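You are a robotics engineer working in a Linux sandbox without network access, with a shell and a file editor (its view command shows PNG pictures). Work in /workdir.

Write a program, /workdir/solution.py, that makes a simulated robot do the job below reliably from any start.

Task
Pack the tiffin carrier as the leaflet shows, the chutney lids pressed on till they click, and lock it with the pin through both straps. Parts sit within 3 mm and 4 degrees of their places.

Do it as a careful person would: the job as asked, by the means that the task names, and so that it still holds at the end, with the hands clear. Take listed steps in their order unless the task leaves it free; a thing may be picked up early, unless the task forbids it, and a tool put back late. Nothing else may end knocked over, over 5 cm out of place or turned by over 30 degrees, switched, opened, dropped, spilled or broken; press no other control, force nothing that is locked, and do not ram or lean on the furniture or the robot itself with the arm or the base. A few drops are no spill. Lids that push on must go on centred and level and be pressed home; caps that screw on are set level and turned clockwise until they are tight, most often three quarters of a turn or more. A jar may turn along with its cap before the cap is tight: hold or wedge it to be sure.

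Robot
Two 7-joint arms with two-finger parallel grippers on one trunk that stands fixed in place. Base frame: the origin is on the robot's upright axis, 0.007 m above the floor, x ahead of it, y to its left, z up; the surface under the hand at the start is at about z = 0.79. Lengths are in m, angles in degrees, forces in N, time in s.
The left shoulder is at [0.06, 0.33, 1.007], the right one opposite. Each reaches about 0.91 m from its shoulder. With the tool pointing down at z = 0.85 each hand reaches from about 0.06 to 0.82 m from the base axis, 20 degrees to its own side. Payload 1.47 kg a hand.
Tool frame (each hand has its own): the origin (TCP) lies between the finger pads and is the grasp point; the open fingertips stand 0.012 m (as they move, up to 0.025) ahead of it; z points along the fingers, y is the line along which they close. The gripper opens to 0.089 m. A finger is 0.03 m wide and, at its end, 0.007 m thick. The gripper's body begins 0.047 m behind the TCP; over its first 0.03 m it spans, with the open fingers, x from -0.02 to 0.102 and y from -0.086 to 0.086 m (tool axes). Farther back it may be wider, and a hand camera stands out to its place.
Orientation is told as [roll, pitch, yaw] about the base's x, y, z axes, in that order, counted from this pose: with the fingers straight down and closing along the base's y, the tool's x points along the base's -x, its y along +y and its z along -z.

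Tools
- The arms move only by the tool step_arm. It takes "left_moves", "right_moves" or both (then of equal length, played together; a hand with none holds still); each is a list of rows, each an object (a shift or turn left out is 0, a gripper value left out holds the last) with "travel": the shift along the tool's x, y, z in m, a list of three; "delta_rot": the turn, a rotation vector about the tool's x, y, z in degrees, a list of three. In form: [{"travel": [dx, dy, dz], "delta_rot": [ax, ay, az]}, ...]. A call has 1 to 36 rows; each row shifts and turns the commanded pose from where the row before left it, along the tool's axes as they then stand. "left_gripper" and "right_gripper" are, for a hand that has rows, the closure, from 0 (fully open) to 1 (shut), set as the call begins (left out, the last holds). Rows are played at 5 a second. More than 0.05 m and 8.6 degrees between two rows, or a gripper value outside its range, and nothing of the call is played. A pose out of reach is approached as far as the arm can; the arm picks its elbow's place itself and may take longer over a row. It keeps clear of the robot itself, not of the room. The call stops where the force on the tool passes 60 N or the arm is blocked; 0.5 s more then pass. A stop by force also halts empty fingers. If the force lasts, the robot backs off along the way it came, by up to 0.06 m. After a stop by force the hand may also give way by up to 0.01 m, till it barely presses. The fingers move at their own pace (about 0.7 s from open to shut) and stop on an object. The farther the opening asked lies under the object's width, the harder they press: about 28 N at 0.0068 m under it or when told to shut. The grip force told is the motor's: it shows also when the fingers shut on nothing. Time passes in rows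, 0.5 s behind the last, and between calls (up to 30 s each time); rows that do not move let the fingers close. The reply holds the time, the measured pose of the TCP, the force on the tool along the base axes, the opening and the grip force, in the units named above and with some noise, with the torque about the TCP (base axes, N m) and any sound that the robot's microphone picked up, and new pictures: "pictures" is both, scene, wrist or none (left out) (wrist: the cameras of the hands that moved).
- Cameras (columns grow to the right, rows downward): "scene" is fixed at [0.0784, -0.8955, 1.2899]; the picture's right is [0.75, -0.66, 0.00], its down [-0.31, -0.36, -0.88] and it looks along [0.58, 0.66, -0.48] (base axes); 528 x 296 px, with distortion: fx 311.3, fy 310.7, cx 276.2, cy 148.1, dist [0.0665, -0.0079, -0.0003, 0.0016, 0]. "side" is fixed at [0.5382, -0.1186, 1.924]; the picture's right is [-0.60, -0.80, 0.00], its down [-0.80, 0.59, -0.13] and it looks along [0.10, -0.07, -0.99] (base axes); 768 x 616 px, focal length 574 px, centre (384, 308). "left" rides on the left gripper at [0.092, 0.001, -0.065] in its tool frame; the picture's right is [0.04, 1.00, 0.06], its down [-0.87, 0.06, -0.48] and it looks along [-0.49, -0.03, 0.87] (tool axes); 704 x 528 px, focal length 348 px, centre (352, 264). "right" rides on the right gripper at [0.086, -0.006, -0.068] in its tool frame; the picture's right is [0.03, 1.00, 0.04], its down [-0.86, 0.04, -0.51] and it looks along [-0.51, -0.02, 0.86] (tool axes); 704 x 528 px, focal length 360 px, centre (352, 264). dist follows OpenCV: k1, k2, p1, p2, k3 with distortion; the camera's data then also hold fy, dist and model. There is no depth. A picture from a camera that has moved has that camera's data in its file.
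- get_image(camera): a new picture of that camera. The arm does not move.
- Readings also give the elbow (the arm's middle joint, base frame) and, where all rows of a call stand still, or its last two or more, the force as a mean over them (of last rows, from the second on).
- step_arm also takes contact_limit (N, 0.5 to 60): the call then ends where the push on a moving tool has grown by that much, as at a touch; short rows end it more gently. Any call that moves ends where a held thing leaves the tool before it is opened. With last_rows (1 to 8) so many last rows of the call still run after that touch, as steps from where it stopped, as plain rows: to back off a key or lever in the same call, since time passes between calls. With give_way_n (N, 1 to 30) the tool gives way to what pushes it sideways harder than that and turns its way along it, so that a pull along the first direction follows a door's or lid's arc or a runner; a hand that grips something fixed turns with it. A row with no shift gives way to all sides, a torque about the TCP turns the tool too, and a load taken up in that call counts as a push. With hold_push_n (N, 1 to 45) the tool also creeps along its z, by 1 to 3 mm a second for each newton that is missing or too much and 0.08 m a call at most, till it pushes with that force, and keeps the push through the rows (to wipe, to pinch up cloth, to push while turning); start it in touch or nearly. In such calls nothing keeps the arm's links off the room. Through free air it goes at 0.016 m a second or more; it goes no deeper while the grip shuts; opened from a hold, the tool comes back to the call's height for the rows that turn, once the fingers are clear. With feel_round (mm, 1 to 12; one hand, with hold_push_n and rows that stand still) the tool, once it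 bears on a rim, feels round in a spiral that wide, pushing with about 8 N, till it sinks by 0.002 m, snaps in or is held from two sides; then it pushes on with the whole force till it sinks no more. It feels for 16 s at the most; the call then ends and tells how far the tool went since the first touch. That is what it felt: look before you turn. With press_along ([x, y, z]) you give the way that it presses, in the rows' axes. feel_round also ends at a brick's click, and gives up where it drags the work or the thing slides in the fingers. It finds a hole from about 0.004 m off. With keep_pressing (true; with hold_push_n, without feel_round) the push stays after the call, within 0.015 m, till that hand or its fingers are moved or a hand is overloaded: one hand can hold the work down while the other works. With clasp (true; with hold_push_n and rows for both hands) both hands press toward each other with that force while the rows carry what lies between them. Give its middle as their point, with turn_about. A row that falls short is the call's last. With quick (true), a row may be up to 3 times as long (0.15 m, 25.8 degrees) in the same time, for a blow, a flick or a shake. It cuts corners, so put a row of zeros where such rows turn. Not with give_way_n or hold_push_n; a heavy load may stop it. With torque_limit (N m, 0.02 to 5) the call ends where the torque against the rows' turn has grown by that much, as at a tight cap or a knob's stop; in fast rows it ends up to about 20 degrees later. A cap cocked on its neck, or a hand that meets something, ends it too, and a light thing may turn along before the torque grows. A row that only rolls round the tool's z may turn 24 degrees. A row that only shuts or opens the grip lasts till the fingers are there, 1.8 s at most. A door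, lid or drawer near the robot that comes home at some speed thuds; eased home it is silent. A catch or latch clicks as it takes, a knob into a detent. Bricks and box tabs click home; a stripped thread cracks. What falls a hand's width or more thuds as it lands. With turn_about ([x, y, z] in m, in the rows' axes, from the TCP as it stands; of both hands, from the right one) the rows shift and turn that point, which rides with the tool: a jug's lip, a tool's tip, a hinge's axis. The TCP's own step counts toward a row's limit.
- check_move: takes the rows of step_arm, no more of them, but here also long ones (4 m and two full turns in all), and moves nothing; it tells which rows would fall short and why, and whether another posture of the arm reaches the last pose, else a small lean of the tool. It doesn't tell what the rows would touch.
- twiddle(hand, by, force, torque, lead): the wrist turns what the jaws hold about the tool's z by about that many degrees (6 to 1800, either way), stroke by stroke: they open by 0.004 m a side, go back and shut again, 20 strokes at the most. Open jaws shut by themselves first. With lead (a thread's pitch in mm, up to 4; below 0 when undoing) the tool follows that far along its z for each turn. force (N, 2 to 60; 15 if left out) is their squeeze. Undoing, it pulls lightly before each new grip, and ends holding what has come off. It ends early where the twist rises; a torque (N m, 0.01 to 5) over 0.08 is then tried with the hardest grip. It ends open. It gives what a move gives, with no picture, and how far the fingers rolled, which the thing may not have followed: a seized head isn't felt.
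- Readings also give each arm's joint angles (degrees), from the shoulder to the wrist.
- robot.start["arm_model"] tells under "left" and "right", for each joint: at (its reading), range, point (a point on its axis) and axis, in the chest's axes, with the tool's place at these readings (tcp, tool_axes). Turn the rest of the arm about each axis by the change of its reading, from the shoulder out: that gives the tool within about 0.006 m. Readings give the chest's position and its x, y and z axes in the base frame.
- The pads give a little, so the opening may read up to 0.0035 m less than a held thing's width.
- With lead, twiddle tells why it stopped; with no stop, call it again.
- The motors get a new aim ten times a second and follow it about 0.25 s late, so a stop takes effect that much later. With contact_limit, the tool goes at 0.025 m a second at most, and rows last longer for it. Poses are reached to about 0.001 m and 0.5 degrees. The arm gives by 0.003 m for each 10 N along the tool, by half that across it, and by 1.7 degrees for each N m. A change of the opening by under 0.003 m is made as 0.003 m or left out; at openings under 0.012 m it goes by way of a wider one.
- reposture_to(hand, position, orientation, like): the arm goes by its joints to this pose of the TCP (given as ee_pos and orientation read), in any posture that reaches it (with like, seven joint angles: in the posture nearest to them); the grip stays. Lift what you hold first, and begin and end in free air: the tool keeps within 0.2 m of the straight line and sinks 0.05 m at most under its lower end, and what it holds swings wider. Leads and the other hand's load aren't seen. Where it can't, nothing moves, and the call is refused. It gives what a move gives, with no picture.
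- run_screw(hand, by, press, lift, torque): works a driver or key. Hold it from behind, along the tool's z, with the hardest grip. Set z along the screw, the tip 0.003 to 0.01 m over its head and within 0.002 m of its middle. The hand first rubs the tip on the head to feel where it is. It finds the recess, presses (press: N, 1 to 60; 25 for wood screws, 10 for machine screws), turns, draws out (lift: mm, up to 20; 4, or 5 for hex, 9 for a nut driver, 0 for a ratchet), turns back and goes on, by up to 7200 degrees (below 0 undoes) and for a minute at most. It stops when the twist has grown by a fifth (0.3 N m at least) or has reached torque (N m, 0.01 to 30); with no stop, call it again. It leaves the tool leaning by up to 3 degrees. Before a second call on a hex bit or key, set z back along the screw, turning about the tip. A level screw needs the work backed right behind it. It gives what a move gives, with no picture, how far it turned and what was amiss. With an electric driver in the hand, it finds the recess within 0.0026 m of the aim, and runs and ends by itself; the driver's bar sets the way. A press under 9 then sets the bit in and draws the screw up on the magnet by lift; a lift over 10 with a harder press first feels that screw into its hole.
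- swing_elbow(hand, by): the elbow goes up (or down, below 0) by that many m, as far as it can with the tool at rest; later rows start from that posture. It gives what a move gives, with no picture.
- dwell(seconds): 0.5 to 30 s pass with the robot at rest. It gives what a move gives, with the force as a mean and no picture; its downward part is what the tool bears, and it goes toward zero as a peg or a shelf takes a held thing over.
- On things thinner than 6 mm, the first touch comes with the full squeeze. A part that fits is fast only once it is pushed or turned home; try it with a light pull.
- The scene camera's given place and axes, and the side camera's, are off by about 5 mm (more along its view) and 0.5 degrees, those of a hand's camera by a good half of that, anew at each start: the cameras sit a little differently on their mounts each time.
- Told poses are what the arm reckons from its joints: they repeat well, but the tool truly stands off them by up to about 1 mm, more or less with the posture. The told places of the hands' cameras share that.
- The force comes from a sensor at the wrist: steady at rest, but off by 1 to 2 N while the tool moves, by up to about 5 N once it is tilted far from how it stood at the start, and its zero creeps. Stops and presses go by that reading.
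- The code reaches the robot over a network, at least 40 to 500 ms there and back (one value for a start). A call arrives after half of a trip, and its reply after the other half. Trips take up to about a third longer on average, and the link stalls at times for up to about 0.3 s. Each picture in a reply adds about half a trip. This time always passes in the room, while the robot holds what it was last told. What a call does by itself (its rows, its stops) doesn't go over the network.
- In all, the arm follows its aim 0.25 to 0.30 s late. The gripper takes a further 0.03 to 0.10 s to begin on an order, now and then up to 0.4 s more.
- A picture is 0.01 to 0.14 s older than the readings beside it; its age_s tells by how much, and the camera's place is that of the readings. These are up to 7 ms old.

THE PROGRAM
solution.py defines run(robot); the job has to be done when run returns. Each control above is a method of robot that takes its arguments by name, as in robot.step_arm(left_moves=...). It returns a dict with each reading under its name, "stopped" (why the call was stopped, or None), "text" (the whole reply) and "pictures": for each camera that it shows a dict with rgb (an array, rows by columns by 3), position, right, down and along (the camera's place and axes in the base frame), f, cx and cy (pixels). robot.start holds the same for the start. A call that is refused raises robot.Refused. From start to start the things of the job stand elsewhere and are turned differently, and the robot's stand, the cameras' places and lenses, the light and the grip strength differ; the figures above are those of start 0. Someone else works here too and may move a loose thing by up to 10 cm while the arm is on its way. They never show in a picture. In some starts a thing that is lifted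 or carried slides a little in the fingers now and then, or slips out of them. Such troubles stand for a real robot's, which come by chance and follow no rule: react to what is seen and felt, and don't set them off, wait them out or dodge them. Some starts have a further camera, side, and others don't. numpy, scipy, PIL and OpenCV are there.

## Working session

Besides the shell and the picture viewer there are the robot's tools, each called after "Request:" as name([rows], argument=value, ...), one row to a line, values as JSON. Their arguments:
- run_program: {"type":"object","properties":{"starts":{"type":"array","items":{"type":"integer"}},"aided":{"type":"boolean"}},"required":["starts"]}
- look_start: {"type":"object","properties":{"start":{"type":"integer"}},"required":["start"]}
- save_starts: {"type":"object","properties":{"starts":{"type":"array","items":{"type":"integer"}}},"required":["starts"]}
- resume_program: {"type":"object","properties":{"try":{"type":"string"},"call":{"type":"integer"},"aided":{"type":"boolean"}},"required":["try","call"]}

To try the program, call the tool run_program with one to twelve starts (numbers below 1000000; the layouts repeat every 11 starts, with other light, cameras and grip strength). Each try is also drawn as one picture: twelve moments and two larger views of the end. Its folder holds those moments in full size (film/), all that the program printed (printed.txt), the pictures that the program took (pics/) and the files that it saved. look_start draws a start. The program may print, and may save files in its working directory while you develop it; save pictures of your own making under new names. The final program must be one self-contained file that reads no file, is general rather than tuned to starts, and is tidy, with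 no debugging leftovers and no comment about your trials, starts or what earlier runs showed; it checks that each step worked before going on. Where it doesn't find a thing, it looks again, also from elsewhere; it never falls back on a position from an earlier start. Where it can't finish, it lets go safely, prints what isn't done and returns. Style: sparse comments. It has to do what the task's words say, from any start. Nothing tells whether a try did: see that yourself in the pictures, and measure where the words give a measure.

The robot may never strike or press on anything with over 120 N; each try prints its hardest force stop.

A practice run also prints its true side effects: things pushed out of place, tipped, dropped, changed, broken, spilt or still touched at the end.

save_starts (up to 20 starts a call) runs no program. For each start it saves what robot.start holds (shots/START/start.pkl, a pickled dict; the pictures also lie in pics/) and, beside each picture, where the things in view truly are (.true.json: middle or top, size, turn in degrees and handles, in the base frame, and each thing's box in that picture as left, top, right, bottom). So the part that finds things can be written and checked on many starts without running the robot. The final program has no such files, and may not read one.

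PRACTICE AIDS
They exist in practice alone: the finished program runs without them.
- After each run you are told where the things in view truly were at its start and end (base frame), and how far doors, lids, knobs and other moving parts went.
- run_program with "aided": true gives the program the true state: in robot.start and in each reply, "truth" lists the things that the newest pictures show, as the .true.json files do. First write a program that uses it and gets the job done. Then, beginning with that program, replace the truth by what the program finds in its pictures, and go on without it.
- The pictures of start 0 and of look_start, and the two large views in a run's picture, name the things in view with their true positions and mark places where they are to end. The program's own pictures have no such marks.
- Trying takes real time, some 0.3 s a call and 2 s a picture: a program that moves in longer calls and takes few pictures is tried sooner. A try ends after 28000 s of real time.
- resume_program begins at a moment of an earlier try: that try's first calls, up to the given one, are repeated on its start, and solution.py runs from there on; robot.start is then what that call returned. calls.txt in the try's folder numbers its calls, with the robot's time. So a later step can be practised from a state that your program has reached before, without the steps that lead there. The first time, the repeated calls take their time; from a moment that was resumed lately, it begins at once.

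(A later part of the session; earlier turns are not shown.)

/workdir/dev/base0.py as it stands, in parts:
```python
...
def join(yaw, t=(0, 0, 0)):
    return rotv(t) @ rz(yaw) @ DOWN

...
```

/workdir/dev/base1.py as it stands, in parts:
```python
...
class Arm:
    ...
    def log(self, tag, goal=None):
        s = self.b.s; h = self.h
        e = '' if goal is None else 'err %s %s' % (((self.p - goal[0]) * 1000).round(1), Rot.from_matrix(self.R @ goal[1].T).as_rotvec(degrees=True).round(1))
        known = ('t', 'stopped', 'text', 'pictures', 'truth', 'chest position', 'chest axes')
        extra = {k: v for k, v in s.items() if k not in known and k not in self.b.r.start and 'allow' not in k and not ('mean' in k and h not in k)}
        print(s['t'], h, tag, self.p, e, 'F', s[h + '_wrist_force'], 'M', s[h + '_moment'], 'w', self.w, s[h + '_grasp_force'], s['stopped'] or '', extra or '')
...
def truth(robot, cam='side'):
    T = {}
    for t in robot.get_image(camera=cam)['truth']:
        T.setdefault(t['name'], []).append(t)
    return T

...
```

```bash
cd /workdir && ls . dev runs v && cat dev/base0.py dev/base1.py dev/util.py dev/mont.py
```

```text
.:
dev
pics
runs
shots
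solution.py
start0
v

dev:
base0.py
base1.py
e1.py
e2.py
e3.py
e4.py
mont.py
pp.sh
util.py

runs:
002_start7
003_start9
004_start9
005_start10
006_start10
007_start0
007_start1
007_start10
007_start2
007_start3
007_start4
007_start5
007_start6
007_start7
007_start8
007_start9

v:
a.png
b.png
panel1.png
panel2.png
panel3.png
panel4.png
panel5.png
panel6.png
panel7.png
panel8.png
sides0.png
sides1.png
sides2.png
import math, time, pickle
import numpy as np
import cv2
from scipy.spatial.transform import Rotation as Rot

DOWN = np.diag([-1.0, 1.0, -1.0])

def rotv(v, deg=True):
    return Rot.from_rotvec(np.asarray(v, float), degrees=deg).as_matrix()

def rz(a):
    return rotv([0, 0, a])

def tool_R(rpy):
    return Rot.from_euler('xyz', rpy, degrees=True).as_matrix() @ DOWN

def rpy_of(R):
    return Rot.from_matrix(R @ DOWN).as_euler('xyz', degrees=True)

class Kin:
    def __init__(self, m, chest, axes):
        A = np.array(axes, float).T
        self.q0 = np.array(m['at'], float)
        self.lim = np.array(m['range'], float)
        self.pt = np.array(m['point'], float) @ A.T + chest
        ax = np.array(m['axis'], float) @ A.T
        self.ax = ax / np.linalg.norm(ax, axis=1)[:, None]
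        self.tcp = A @ np.array(m['tcp'], float) + chest
        self.R0 = A @ np.array(m['tool_axes'], float).T
    def fk(self, q):
        R = np.eye(3); t = np.zeros(3); pts = []; axs = []
        Rs = Rot.from_rotvec(self.ax * np.radians(np.asarray(q) - self.q0)[:, None]).as_matrix()
        for i in range(7):
            pts.append(R @ self.pt[i] + t); axs.append(R @ self.ax[i])
            t = t + R @ (self.pt[i] - Rs[i] @ self.pt[i]); R = R @ Rs[i]
        return R @ self.tcp + t, R @ self.R0, np.array(pts), np.array(axs)
    def ik(self, p, R, q, n=60):
        q = np.array(q, float)
        for _ in range(n):
            pp, RR, pts, axs = self.fk(q)
            e = np.r_[p - pp, 0.3 * Rot.from_matrix(R @ RR.T).as_rotvec()]
            if np.linalg.norm(e) < 2e-4: break
            J = np.vstack([np.cross(axs, pp - pts).T, 0.3 * axs.T])
            dq = np.degrees(J.T @ np.linalg.solve(J @ J.T + 1e-4 * np.eye(6), e))
            dq *= min(1, 15 / max(1e-9, abs(dq).max()))
            q = np.clip(q + dq, self.lim[:, 0], self.lim[:, 1])
        return q, np.linalg.norm(e)

class Bot:
    def __init__(self, robot):
        self.r = robot; self.s = robot.start; self.n = 0
        self.cmd = {h: self.pose(h) for h in ('left', 'right')}
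        self.mount = {}
        for h in ('left', 'right'):
            if h in self.s['pictures']:
                c = self.s['pictures'][h]; p, R = self.pose(h)
                self.mount[h] = (R.T @ (c['position'] - p), R.T @ np.array([c['right'], c['down'], c['along']]).T)
    def pose(self, h):
        return np.array(self.s[h + '_ee_pos'], float), tool_R(self.s[h + '_orientation'])
    def rows(self, h, p, R, step=0.04, ang=8.0, start=None):
        p0, R0 = start or self.cmd[h]
        rv = Rot.from_matrix(R0.T @ R).as_rotvec(degrees=True)
        n = max(1, math.ceil(np.linalg.norm(p - p0) / step), math.ceil(np.linalg.norm(rv) / ang))
        out = []
        for i in range(n):
            Ri = R0 @ rotv(rv * i / n)
            out.append({'travel': (Ri.T @ (p - p0) / n).tolist(), 'delta_rot': (rv / n).tolist()})
        return out
    def move(self, h, p=None, R=None, step=0.04, ang=8.0, grip=None, still=0, verbose=True, **kw):
        p = self.cmd[h][0] if p is None else np.array(p, float)
        R = self.cmd[h][1] if R is None else R
        rows = self.rows(h, p, R, step, ang) + [{'travel': [0, 0, 0]}] * still
        if grip is not None: kw[h + '_gripper'] = grip
        while rows:
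            self.s = self.r.step_arm(**{h + '_moves': rows[:36]}, **kw); rows = rows[36:]
            if self.s['stopped']: break
        pm, Rm = self.pose(h)
        self.cmd[h] = (p, R)
        if verbose: print(h, 'to', p.round(4), 'err mm', ((pm - p) * 1000).round(1), 'deg', Rot.from_matrix(Rm @ R.T).as_rotvec(degrees=True).round(2), 'stop', self.s['stopped'], 'q', self.s[h + '_joint angles'], 'F', self.s[h + '_wrist_force'], 'w', self.s[h + '_gripper_width'], self.s[h + '_grasp_force'], 't', self.s['t'])
        if self.s['stopped'] or np.linalg.norm(pm - p) > 0.01: self.cmd[h] = (pm, Rm)
        return self.s
    def cam_to(self, h, cpos, Rc, **kw):
        mp, mR = self.mount[h]
        R = Rc @ mR.T
        return self.move(h, np.array(cpos) - R @ mp, R, **kw)
    def pic(self, cam, name=None):
        s = self.r.get_image(camera=cam)
        c = s['pictures'][cam]
        if name:
            d = dict(c); d['read'] = {k: v for k, v in s.items() if k != 'pictures'}
            pickle.dump(d, open(name + '.pkl', 'wb'))
        return c

def aim(cpos, target, down_hint):
    z = np.array(target, float) - cpos; z /= np.linalg.norm(z)
    y = np.array(down_hint, float); y -= z * (y @ z); y /= np.linalg.norm(y)
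    return np.array([np.cross(y, z), y, z]).T

SH = {'left': np.array([0.06, 0.33, 1.007]), 'right': np.array([0.06, -0.33, 1.007])}
def azim(h, p):
    return math.degrees(math.atan2(p[1] - SH[h][1], p[0] - SH[h][0]))

def split(R):
    z = R[:, 2]; ax = np.cross([0, 0, -1.0], z); s = np.linalg.norm(ax)
    t = ax / s * math.degrees(math.atan2(s, -z[2])) if s > 1e-9 else np.zeros(3)
    M = rotv(t).T @ R @ DOWN
    return math.degrees(math.atan2(M[1, 0], M[0, 0])), t

def join(yaw, t=(0, 0, 0)):
    return rotv(t) @ rz(yaw) @ DOWN

def canon(k, h, p, R):
    az = azim(h, p); yaw, _ = split(R); rel = (yaw - az) % 360
    best = None
    for sg in (1, -1):
        q = np.array([az * np.sign(k.ax[0][2]), 20, 0, 90, 0, 70, sg * (180 - rel)])
        e = np.linalg.norm(k.fk(q)[1] - join(yaw))
        if best is None or e < best[0]: best = (e, q)
    return k.ik(np.array(p, float), R, best[1])

def repo(b, h, p, R):
    k = Kin(b.r.start['arm_model'][h], np.array(b.r.start['chest position']), b.r.start['chest axes'])
    q, e = canon(k, h, p, R)
    try:
        b.s = b.r.reposture_to(hand=h, position=list(map(float, p)), orientation=rpy_of(R).tolist(), like=q.tolist())
    except b.r.Refused as ex:
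        print('refused', ex, q.round(0), e); return False
    pm, Rm = b.pose(h)
    print('repo', h, q.round(0), round(e, 4), '->', b.s[h + '_joint angles'], ((pm - p) * 1000).round(1), b.s['t'])
    b.cmd[h] = (np.array(p, float), R)
    return True

def cam_pose(b, h, cpos, Rc):
    mp, mR = b.mount[h]
    R = Rc @ mR.T
    return np.array(cpos) - R @ mp, R

def tip_off(w):
    return -0.030 + math.sqrt(0.055 ** 2 - (w / 2 - 0.009) ** 2)

def closure(w):
    return float(np.clip(1 - w / 0.0889, 0, 1))

def reach(h, p, R):
    d = np.asarray(p) - 0.247 * R[:, 2] - SH[h]
    a = d @ R[:, 2]
    return 0.649 - math.hypot(a, np.linalg.norm(d - a * R[:, 2]) - 0.076)

def hand_R(cam_dir, lean=0.0, side=0.0):
    # cam_dir: heading of tool +x; lean>0 swings the fingertips toward it
    return rz(cam_dir + 180) @ DOWN @ rotv([side, 0, 0]) @ rotv([0, lean, 0])

class Arm:
    def __init__(self, b, h):
        self.b = b; self.h = h
    @property
    def p(self): return np.array(self.b.s[self.h + '_ee_pos'], float)
    @property
    def R(self): return tool_R(self.b.s[self.h + '_orientation'])
    @property
    def w(self): return self.b.s[self.h + '_gripper_width']
    @property
    def F(self): return np.array(self.b.s[self.h + '_wrist_force'])
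    def rows(self, pts, step, ang):
        p, R = self.p, self.R
        yaw, t = split(R)
        q7 = self.b.s[self.h + '_joint angles'][6]
        guess = azim(self.h, p) + 180 + (q7 if self.h == 'left' else -q7)
        yaw += 360 * round((guess - yaw) / 360)
        out = []
        for p1, R1 in pts:
            p1 = np.array(p1, float)
            y1, t1 = split(R1); az = azim(self.h, p1); y1 = az + (y1 - az) % 360
            n = max(1, math.ceil(np.linalg.norm(p1 - p) / step), math.ceil((abs(y1 - yaw) + np.linalg.norm(t1 - t)) / ang))
            p0 = p
            for i in range(1, n + 1):
                f = i / n
                pn = p0 + (p1 - p0) * f; Rn = join(yaw + (y1 - yaw) * f, t + (t1 - t) * f)
                out.append({'travel': (R.T @ (pn - p)).tolist(), 'delta_rot': Rot.from_matrix(R.T @ Rn).as_rotvec(degrees=True).tolist()})
                p, R = pn, Rn
            yaw, t = y1, t1
        return out
    def path(self, pts, step=0.045, ang=8.4, width=None, still=0, tag='', **kw):
        rows = self.rows(pts, step, ang) + [{'travel': [0, 0, 0]}] * still
        if width is not None: kw[self.h + '_gripper'] = closure(width)
        while rows:
            self.b.s = s = self.b.r.step_arm(**{self.h + '_moves': rows[:36]}, **kw); rows = rows[36:]
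            if s['stopped']: break
        self.log(tag, pts[-1] if pts else None)
        return s
    def log(self, tag, goal=None):
        s = self.b.s; h = self.h
        e = '' if goal is None else 'err %s %s' % (((self.p - goal[0]) * 1000).round(1), Rot.from_matrix(self.R @ goal[1].T).as_rotvec(degrees=True).round(1))
        known = ('t', 'stopped', 'text', 'pictures', 'truth', 'chest position', 'chest axes')
        extra = {k: v for k, v in s.items() if k not in known and k not in self.b.r.start and 'allow' not in k and not ('mean' in k and h not in k)}
        print(s['t'], h, tag, self.p, e, 'F', s[h + '_wrist_force'], 'M', s[h + '_moment'], 'w', self.w, s[h + '_grasp_force'], s['stopped'] or '', extra or '')
    def go(self, p=None, R=None, **kw):
        return self.path([(self.p if p is None else np.array(p, float), self.R if R is None else R)], **kw)
    def grip(self, w, tag='grip'):
        return self.path([], width=w, still=1, tag=tag)
    def snap(self, name):
        s = self.b.r.get_image(camera=self.h)
        d = dict(s['pictures'][self.h]); d['truth'] = s.get('truth'); d['hand'] = self.h
        d['p'] = self.p; d['R'] = self.R; d['w'] = self.w; d['q'] = self.b.s[self.h + '_joint angles']
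        pickle.dump(d, open(name + '.pkl', 'wb'))
        return d

def truth(robot, cam='side'):
    T = {}
    for t in robot.get_image(camera=cam)['truth']:
        T.setdefault(t['name'], []).append(t)
    return T

def home(b):
    for h, y in (('right', -0.36), ('left', 0.36)):
        a = Arm(b, h)
        b.move(h, a.p * [1, 1, 0] + [0, 0, max(1.12, a.p[2])], verbose=False)
    for h, y in (('right', -0.36), ('left', 0.36)):
        repo(b, h, [0.42, y, 1.12], join(180))
UP = np.array([0, 0, 1.0])
def heading(a): return np.array([math.cos(math.radians(a)), math.sin(math.radians(a)), 0])
exec(open('/workdir/dev/base0.py').read())
def proj(c,P):
    d=np.asarray(P)-c['position']; z=d@c['along']
    return np.stack([c['cx']-.5+c['f']*(d@c['right'])/z, c['cy']-.5+c['f']*(d@c['down'])/z],-1)
def rect(c,o,ex,ey,w,h,res):
    u,v=np.meshgrid(np.arange(w)*res,np.arange(h)*res)
    uv=proj(c,o+u[...,None]*ex+v[...,None]*ey).astype(np.float32)
    return cv2.remap(np.ascontiguousarray(c['rgb'][...,::-1]),uv[...,0],uv[...,1],cv2.INTER_CUBIC)
def ray(c,u,v): return c['right']*(u+.5-c['cx'])/c['f']+c['down']*(v+.5-c['cy'])/c['f']+c['along']
def hit(c,u,v,z):
    d=ray(c,u,v); return c['position']+d*(z-c['position'][2])/d[2]
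def tri(obs):
    A=np.zeros((3,3)); b=np.zeros(3)
    for c,u,v in obs:
        d=ray(c,u,v); d/=np.linalg.norm(d); M=np.eye(3)-np.outer(d,d); A+=M; b+=M@c['position']
    return np.linalg.solve(A,b)
import pickle,cv2,numpy as np,sys
run=sys.argv[1]; names=sys.argv[2:]
ims=[pickle.load(open(f'/workdir/runs/{run}/{n}.pkl','rb'))['rgb'][...,::-1].copy() for n in names]
for im,n in zip(ims,names): cv2.putText(im,n,(5,20),0,.6,(0,255,255),2)
k=2 if len(ims)<=4 else 3
while len(ims)%k: ims.append(ims[0]*0)
M=np.vstack([np.hstack(ims[i:i+k]) for i in range(0,len(ims),k)])
if k==3: M=cv2.resize(M,None,fx=.7,fy=.7,interpolation=cv2.INTER_AREA)
cv2.imwrite('/workdir/v/a.png',M)
```

```bash
cd /workdir && cat dev/e4.py && cat dev/e3.py && ls runs/007_start0 runs/006_start10 runs/005_start10
```

```text
def run(robot):
    b = Bot(robot); L = Arm(b, 'left'); A = Arm(b, 'right')
    home(b)
    T = truth(robot)
    pickle.dump(T, open('truth.pkl', 'wb'))
    fr = T['tiffin frame'][0]; z0 = fr['foot_top_z'][0]; s = fr['size'][0] / 0.128
    xy = lambda t: np.array(t['centre'][:2] + [z0])
    for a, ys in ((A, (-0.5, -0.3, -0.1)), (L, (0.42, 0.22, 0.02))):
        for i, y in enumerate(ys):
            a.go([0.62 if i != 1 else 0.68, y, 1.1], hand_R(0, 35 if i != 1 else 28), still=1, tag='survey'); a.snap('s_%s%d' % (a.h, i))
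        c = min((xy(t) for t in T['tiffin tin'] + T['tiffin lid']), key=lambda p: np.linalg.norm(p - SH[a.h]))
        p = c + UP * 0.22
        while reach(a.h, p, DOWN) < 0.03: p -= heading(azim(a.h, p)) * 0.005
        for i, k in enumerate((-135, -45, 45, 135)):
            a.go(p, hand_R(azim(a.h, p) + k), still=2, tag='cal'); a.snap('c_%s%d' % (a.h, i))
        names = ['tiffin frame', 'locking pin', 'mint chutney pot', 'chutney pot lid'] if a is A else ['tiffin lid', 'idli']
        for n in names:
            c = np.mean([xy(t) for t in T[n]], 0); az = azim(a.h, c)
            mp, mR = b.mount[a.h]
            for lean in range(15, 70, 3):
                R = hand_R(az, lean)
                d = R @ mR @ np.array([0, -0.15, 1]) * (0.3 if n == 'tiffin frame' else 0.26)
                p = c - d - R @ mp
                if reach(a.h, p, R) > 0.02: break
            p[2] = max(p[2], z0 + .19)
            a.go(p, R, still=2, tag=n); a.snap('h_' + n.replace(' ', '_'))
        a.go([0.42, 0.36 if a is L else -.36, 1.12], join(180))

def run(robot):
    b = Bot(robot); L = Arm(b, 'left'); A = Arm(b, 'right')
    T = truth(robot)
    fr = T['tiffin frame'][0]; z0 = fr['foot_top_z'][0]; s = fr['size'][0] / 0.128
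    xy = lambda t: np.array(t['centre'][:2] + [z0])
    F = xy(fr); fy = fr['yaw']
    def show(d, *names):
        for t in d['truth']:
            if t['name'] in names: print('     ', t['name'], t['centre'], t['yaw'], t['tilt'], t['foot_top_z'])
    tin = max(T['tiffin tin'], key=lambda t: np.linalg.norm(xy(t) - F)); c = xy(tin)
    R = hand_R(fy, 20); g = c + heading(fy - 90) * 0.0565 * s
    A.go(g + UP * 0.2, R, width=0.03); A.go(g + UP * 0.12, R)
    A.go(g + UP * (0.0445 * s) - 0.012 * R[:, 2] - UP * .008, R, step=0.02, still=2); off = A.p - c; A.grip(0)
    A.go(g + UP * 0.2, R, still=3, tag='lifted'); show(A.snap('tin_held'), 'tiffin tin')
    A.go(F + off + UP * 0.15, R, still=3)
    A.go(F + off + UP * 0.13 + heading(fy) * 0.0035, R)
    A.go(A.p - UP * 0.1, R, contact_limit=5, tag='down')
    print(b.s['text'])
    A.grip(0.02); A.go(A.p + UP * 0.1); A.go(F + UP * 0.2, hand_R(fy), width=0.089, still=2); d = A.snap('tin_in'); show(d, 'tiffin tin', 'tiffin frame')
    t2 = max([t for t in d['truth'] if t['name'] == 'tiffin tin'], key=lambda t: t['centre'][2]); F = xy(t2)
    R = hand_R(fy + 90)
    for name, sg in (('tomato chutney pot', 1), ('mint chutney pot', -1)):
        c = xy(T[name][0]); w = 0.043 * s
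        A.path([(c + UP * 0.2, R), (c + UP * 0.09, R)], width=w + 0.014, still=1); A.snap(name[:4] + '_hover')
        A.go(c + UP * (0.005 + tip_off(w)), R, step=0.02, still=1); A.grip(w - 0.004)
        t = F + heading(fy + 90) * sg * 0.0265 * s
        A.path([(c + UP * 0.17, R), (t + UP * 0.17, R)], still=1); A.go(t + UP * 0.15, R); show(A.snap(name[:4] + '_held'), name)
        A.go(t + UP * 0.06, R, contact_limit=4, tag='down'); A.grip(w + 0.006); A.go(A.p + UP * 0.1, R)
        d = A.snap(name[:4] + '_in'); show(d, name)
    for lid, name, e in zip(T['chutney pot lid'], ('tomato chutney pot', 'mint chutney pot'), (0, 0.002)):
        c = xy(lid); w = 0.05 * s
        t = xy([t for t in d['truth'] if t['name'] == name][0]) + heading(fy + 90) * e
        A.path([(c + UP * 0.18, R), (c + UP * 0.08, R)], width=w + 0.014, still=1); A.snap('cap_hover')
        A.go(c + UP * (0.002 + tip_off(w)), R, step=0.02, still=1); A.grip(0)
        A.path([(c + UP * 0.17, R), (t + UP * 0.17, R)], still=1); A.go(t + UP * 0.13, R); show(A.snap(name[:4] + 'cap_held'), 'chutney pot lid')
        A.go(t + UP * 0.06, R, contact_limit=3, tag='touch'); show(A.snap(name[:4] + 'cap_touch'), 'chutney pot lid', name)
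        for i in range(12):
            b.s = robot.step_arm(right_moves=[{'travel': [0, 0, .0012]}]); A.log('push')
            if A.F[2] > 35: break
        show(A.snap(name[:4] + 'cap_pushed'), 'chutney pot lid', name)
        b.s = robot.step_arm(right_moves=[{'travel': [0, 0, -.0003 * A.F[2]]}]); A.log('ease')
        A.grip(w + 0.006); A.go(A.p + UP * 0.07, R)
        show(A.snap(name[:4] + 'cap_in'), 'chutney pot lid', name)
        A.go(t + UP * 0.125, R, width=0.012)
        A.go(t + UP * 0.08, R, contact_limit=40, tag='press'); print(b.s['text'][-600:])
        A.go(t + UP * 0.19, R); A.grip(0.089); show(A.snap(name[:4] + 'cap_done'), 'chutney pot lid', name)
    lid = T['tiffin lid'][0]; c = xy(lid)
    R = hand_R(lid['yaw'] + 90, 18)
    A.path([(c + UP * 0.2 - heading(30) * .03, R), (c + UP * 0.12, R)], width=0.04, still=1); A.snap('lid_hover')
    A.go(c + UP * 0.0395 * s - R[:, 2] * 0.012, R, step=0.02, still=1); A.grip(0)
    R2 = hand_R(fy + 90, 18); t = F + UP * 0.0395 * s - R2[:, 2] * 0.012
    A.path([(c + UP * 0.19 - heading(30) * .02, R), (t + UP * .15, R2)], still=1); A.go(t + UP * .135, R2); show(A.snap('lid_held'), 'tiffin lid')
    A.go(t + UP * .07, R2, contact_limit=4, tag='down'); A.grip(0.04); A.go(A.p + UP * .1); show(A.snap('lid_in'), 'tiffin lid', 'tiffin frame', 'tiffin tin')
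runs/005_start10:
calls.txt
film
film.png
hole.pkl
idli_after.pkl
idli_held.pkl
idli_hover.pkl
pics
printed.txt
solution.py
tin_held.pkl
tin_hover.pkl
tin_in.pkl
tin_over.pkl

runs/006_start10:
calls.txt
cap_hover.pkl
film
film.png
lid_held.pkl
lid_hover.pkl
lid_in.pkl
mint_held.pkl
mint_hover.pkl
mint_in.pkl
mintcap_done.pkl
mintcap_held.pkl
mintcap_in.pkl
mintcap_pushed.pkl
mintcap_touch.pkl
pics
printed.txt
solution.py
tin_held.pkl
tin_in.pkl
toma_held.pkl
toma_hover.pkl
toma_in.pkl
tomacap_done.pkl
tomacap_held.pkl
tomacap_in.pkl
tomacap_pushed.pkl
tomacap_touch.pkl

runs/007_start0:
c_left0.pkl
c_left1.pkl
c_left2.pkl
c_left3.pkl
c_right0.pkl
c_right1.pkl
c_right2.pkl
c_right3.pkl
calls.txt
film
film.png
h_chutney_pot_lid.pkl
h_idli.pkl
h_locking_pin.pkl
h_mint_chutney_pot.pkl
h_tiffin_frame.pkl
h_tiffin_lid.pkl
pics
printed.txt
s_left0.pkl
s_left1.pkl
s_left2.pkl
s_right0.pkl
s_right1.pkl
s_right2.pkl
solution.py
truth.pkl
```

View /workdir/start0/pics/000_side.png

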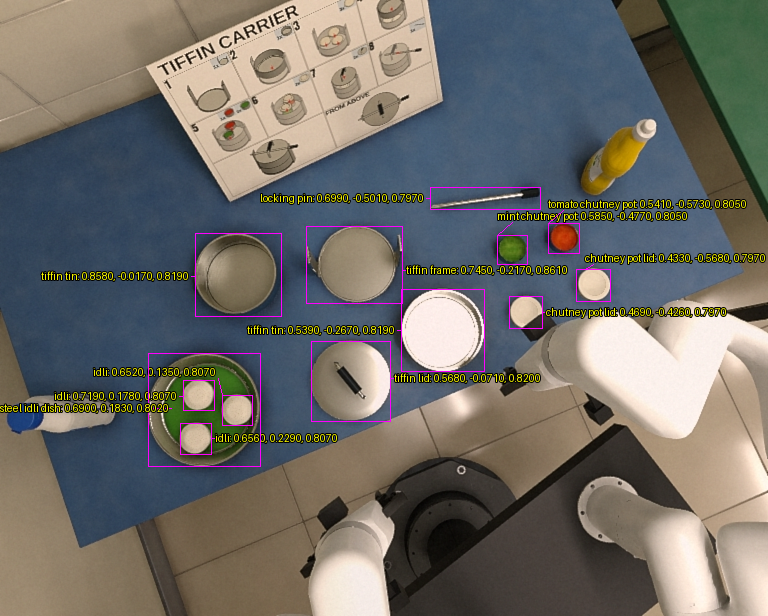

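```bash
cd /workdir && python dev/mont.py 007_start0 s_left0 s_left1 s_left2 s_right2 s_right1 s_right0 && cp v/a.png v/b.png && python dev/mont.py 007_start7 s_left0 s_left1 s_left2 s_right2 s_right1 s_right0 && python - <<'E'
import pickle,numpy as np
for k in range(11):
    T=pickle.load(open(f'/workdir/runs/007_start{k}/truth.pkl','rb'))
    fr=T['tiffin frame'][0]
    print(k,'z0',fr['foot_top_z'][0],'s %.3f'%(fr['size'][0]/.128),'yaw',fr['yaw'])
    print('   ',' | '.join(n.replace('tiffin ','').replace('chutney ','')[:14]+' '+' '.join('(%.2f,%.2f)'%tuple(t['centre'][:2]) for t in v) for n,v in T.items()))
E
```

```text
0 z0 0.79 s 1.297 yaw -119.0
    frame (0.74,-0.22) | tin (0.86,-0.02) (0.54,-0.27) | idli (0.72,0.18) (0.66,0.23) (0.65,0.14) | mint pot (0.58,-0.48) | tomato pot (0.54,-0.57) | lid (0.57,-0.07) | locking pin (0.70,-0.50) | pot lid (0.47,-0.43) (0.43,-0.57)
1 z0 0.708 s 0.992 yaw -99.0
    frame (0.72,-0.25) | tin (0.58,-0.08) (0.58,-0.28) | idli (0.75,0.15) (0.68,0.14) (0.70,0.09) | mint pot (0.56,-0.55) | tomato pot (0.58,-0.44) | lid (0.76,-0.03) | locking pin (0.67,-0.48) | pot lid (0.53,-0.41) (0.49,-0.48)
2 z0 0.697 s 1.016 yaw -94.0
    frame (0.73,0.10) | tin (0.68,0.26) (0.59,0.02) | idli (0.59,0.47) (0.52,0.49) (0.54,0.44) | mint pot (0.72,-0.07) | tomato pot (0.70,-0.19) | lid (0.55,0.17) | locking pin (0.81,-0.10) | pot lid (0.64,-0.12) (0.63,-0.21) | washing-up liq (0.45,0.63)
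3 z0 0.78 s 1.203 yaw -95.0
    frame (0.71,-0.22) | tin (0.56,-0.04) (0.75,-0.05) | idli (0.69,0.21) (0.62,0.26) (0.62,0.19) | mint pot (0.59,-0.44) | tomato pot (0.55,-0.56) | lid (0.52,-0.23) | locking pin (0.71,-0.47) | pot lid (0.48,-0.36) (0.46,-0.48) | steel idli dis (0.65,0.21)
4 z0 0.709 s 1.094 yaw -128.0
    frame (0.75,-0.18) | tin (0.59,-0.01) (0.57,-0.24) | idli (0.77,0.21) (0.68,0.24) (0.70,0.18) | mint pot (0.61,-0.40) | tomato pot (0.63,-0.47) | lid (0.76,0.01) | locking pin (0.72,-0.43) | pot lid (0.48,-0.40) (0.53,-0.48)
5 z0 0.706 s 1.008 yaw -117.0
    frame (0.74,-0.16) | tin (0.61,0.01) (0.60,-0.18) | idli (0.76,0.26) (0.69,0.28) (0.68,0.21) | mint pot (0.66,-0.27) | tomato pot (0.64,-0.42) | lid (0.82,0.05) | locking pin (0.79,-0.34) | pot lid (0.61,-0.31) (0.55,-0.42)
6 z0 0.698 s 0.992 yaw -112.0
    frame (0.76,-0.19) | tin (0.60,0.00) (0.57,-0.22) | idli (0.69,0.20) (0.64,0.23) (0.61,0.18) | mint pot (0.59,-0.48) | tomato pot (0.61,-0.35) | lid (0.76,0.03) | locking pin (0.75,-0.35) | pot lid (0.50,-0.38) (0.50,-0.48)
7 z0 0.757 s 1.062 yaw -79.0
    frame (0.77,-0.07) | tin (0.74,0.13) (0.60,-0.12) | idli (0.68,0.37) (0.64,0.41) (0.62,0.35) | mint pot (0.65,-0.30) | tomato pot (0.64,-0.24) | lid (0.56,0.03) | locking pin (0.73,-0.27) | pot lid (0.54,-0.25) (0.65,-0.37) | steel idli dis (0.65,0.37)
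8 z0 0.796 s 1.227 yaw -102.0
    frame (0.78,-0.01) | tin (0.57,0.04) (0.59,-0.12) | idli (0.62,0.38) (0.56,0.45) (0.54,0.37) | mint pot (0.65,-0.37) | tomato pot (0.66,-0.26) | lid (0.74,0.18) | locking pin (0.78,-0.27) | pot lid (0.54,-0.26) (0.55,-0.40) | steel idli dis (0.56,0.40)
9 z0 0.714 s 1.094 yaw -88.0
    frame (0.75,-0.21) | tin (0.57,-0.04) (0.56,-0.23) | idli (0.80,0.19) (0.73,0.23) (0.74,0.14) | mint pot (0.58,-0.52) | tomato pot (0.49,-0.34) | lid (0.77,-0.04) | locking pin (0.71,-0.41) | pot lid (0.59,-0.39) (0.49,-0.47) | steel tumbler (0.59,0.17)
10 z0 0.691 s 1.133 yaw -102.0
    frame (0.73,-0.20) | tin (0.58,-0.08) (0.57,-0.25) | idli (0.72,0.25) (0.66,0.27) (0.64,0.20) | mint pot (0.64,-0.37) | tomato pot (0.62,-0.47) | lid (0.75,-0.00) | locking pin (0.73,-0.41) | pot lid (0.51,-0.34) (0.49,-0.45)
```

View /workdir/v/b.png

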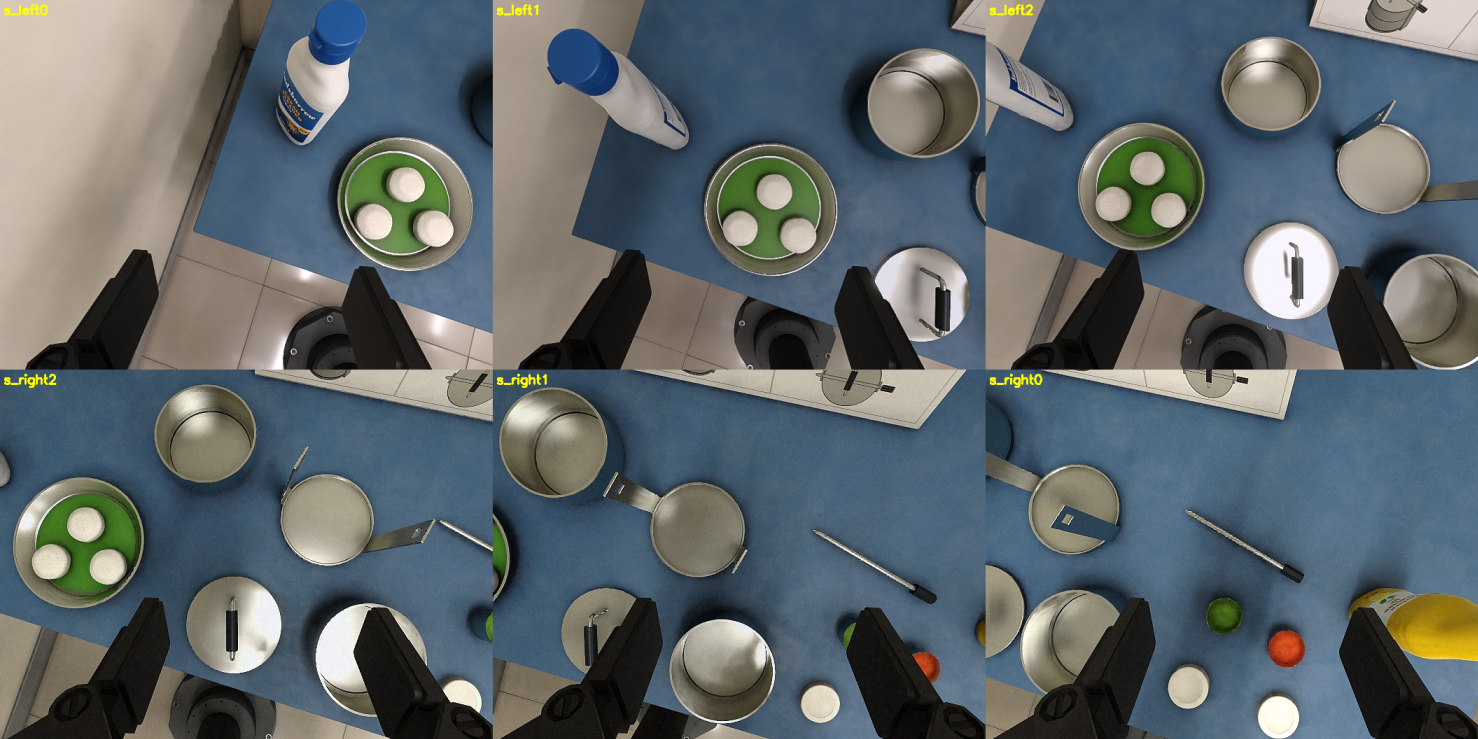

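View /workdir/v/a.png

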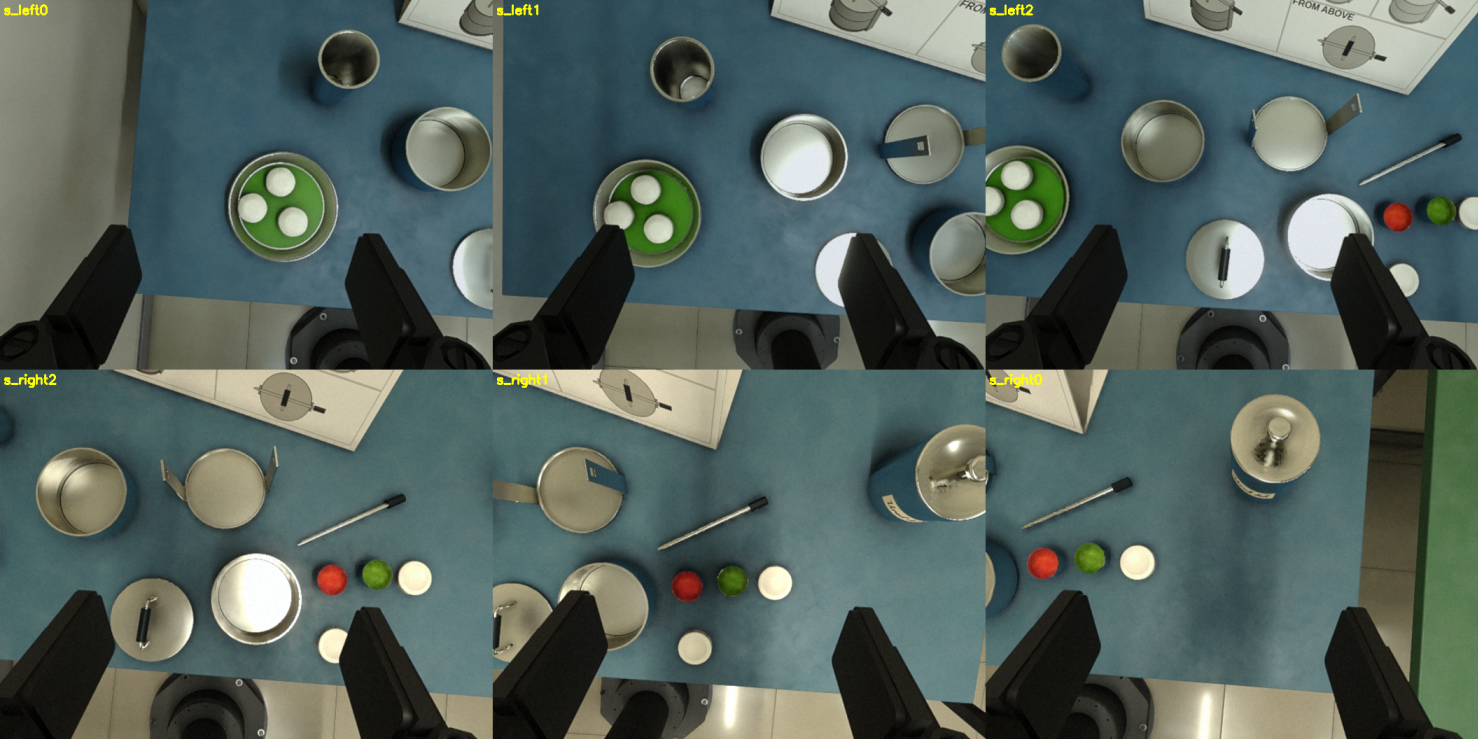

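```bash
cd /workdir && python dev/mont.py 006_start10 tin_held toma_held mint_in tomacap_held mintcap_held lid_held && cp v/a.png v/b.png && python - <<'E'
import pickle,numpy as np,cv2,glob
for k in range(11):
    out=[]
    for h in ('left','right'):
        r=[]
        for f in sorted(glob.glob(f'/workdir/runs/007_start{k}/[sc]_{h}*.pkl')):
            d=pickle.load(open(f,'rb')); im=cv2.GaussianBlur(d['rgb'],(0,0),1.5).astype(np.float32)
            w=np.log((im[...,0]+8)/(im[...,2]+8)); m=w<-.25
            r.append([np.median(w[m]),np.percentile(w[m],10),np.percentile(w[m],90),np.median(w[(w>-.15)&(im[...,1]>100)]),np.median(im[m][:,2])])
        r=np.array(r); out.append('%s tab %.2f..%.2f p10 %.2f p90 %.2f neut %.2f B %d..%d'%(h[0],r[:,0].min(),r[:,0].max(),r[:,1].mean(),r[:,2].mean(),r[:,3].mean(),r[:,4].min(),r[:,4].max()))
    print(k,*out, d['f'])
print(d.keys())
E
```

```text
0 l tab -0.54..-0.46 p10 -0.58 p90 -0.37 neut 0.16 B 99..119 r tab -0.48..-0.42 p10 -0.53 p90 -0.37 neut 0.18 B 109..129 359.5
1 l tab -0.48..-0.42 p10 -0.50 p90 -0.38 neut 0.11 B 87..109 r tab -0.41..-0.36 p10 -0.44 p90 -0.32 neut 0.15 B 84..104 413.8
2 l tab -0.28..-0.27 p10 -0.32 p90 -0.26 neut 0.26 B 81..101 r tab -0.42..-0.38 p10 -0.46 p90 -0.34 neut 0.14 B 111..134 341.6
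3 l tab -0.47..-0.40 p10 -0.50 p90 -0.35 neut 0.12 B 91..113 r tab -0.39..-0.32 p10 -0.43 p90 -0.29 neut 0.17 B 91..133 415.5
4 l tab -0.45..-0.38 p10 -0.49 p90 -0.32 neut 0.29 B 99..117 r tab -0.53..-0.47 p10 -0.56 p90 -0.42 neut 0.16 B 135..155 392.7
5 l tab -0.60..-0.51 p10 -0.65 p90 -0.43 neut 0.13 B 114..129 r tab -0.55..-0.47 p10 -0.59 p90 -0.41 neut 0.19 B 100..117 382.0
6 l tab -0.55..-0.46 p10 -0.60 p90 -0.41 neut 0.09 B 91..101 r tab -0.48..-0.42 p10 -0.53 p90 -0.36 neut 0.16 B 87..101 375.2
7 l tab -0.52..-0.45 p10 -0.56 p90 -0.38 neut 0.09 B 94..100 r tab -0.30..-0.28 p10 -0.34 p90 -0.26 neut 0.23 B 96..110 404.6
8 l tab -0.49..-0.43 p10 -0.53 p90 -0.35 neut 0.11 B 86..108 r tab -0.44..-0.36 p10 -0.48 p90 -0.32 neut 0.20 B 86..117 375.4
9 l tab -0.41..-0.35 p10 -0.46 p90 -0.30 neut 0.26 B 80..93 r tab -0.40..-0.35 p10 -0.45 p90 -0.31 neut 0.22 B 81..102 384.2
10 l tab -0.60..-0.55 p10 -0.62 p90 -0.48 neut -0.04 B 95..113 r tab -0.42..-0.36 p10 -0.46 p90 -0.32 neut 0.17 B 108..131 420.4
dict_keys(['position', 'right', 'down', 'along', 'f', 'cx', 'cy', 'age_s', 'rgb', 'truth', 'hand', 'p', 'R', 'w', 'q'])
```

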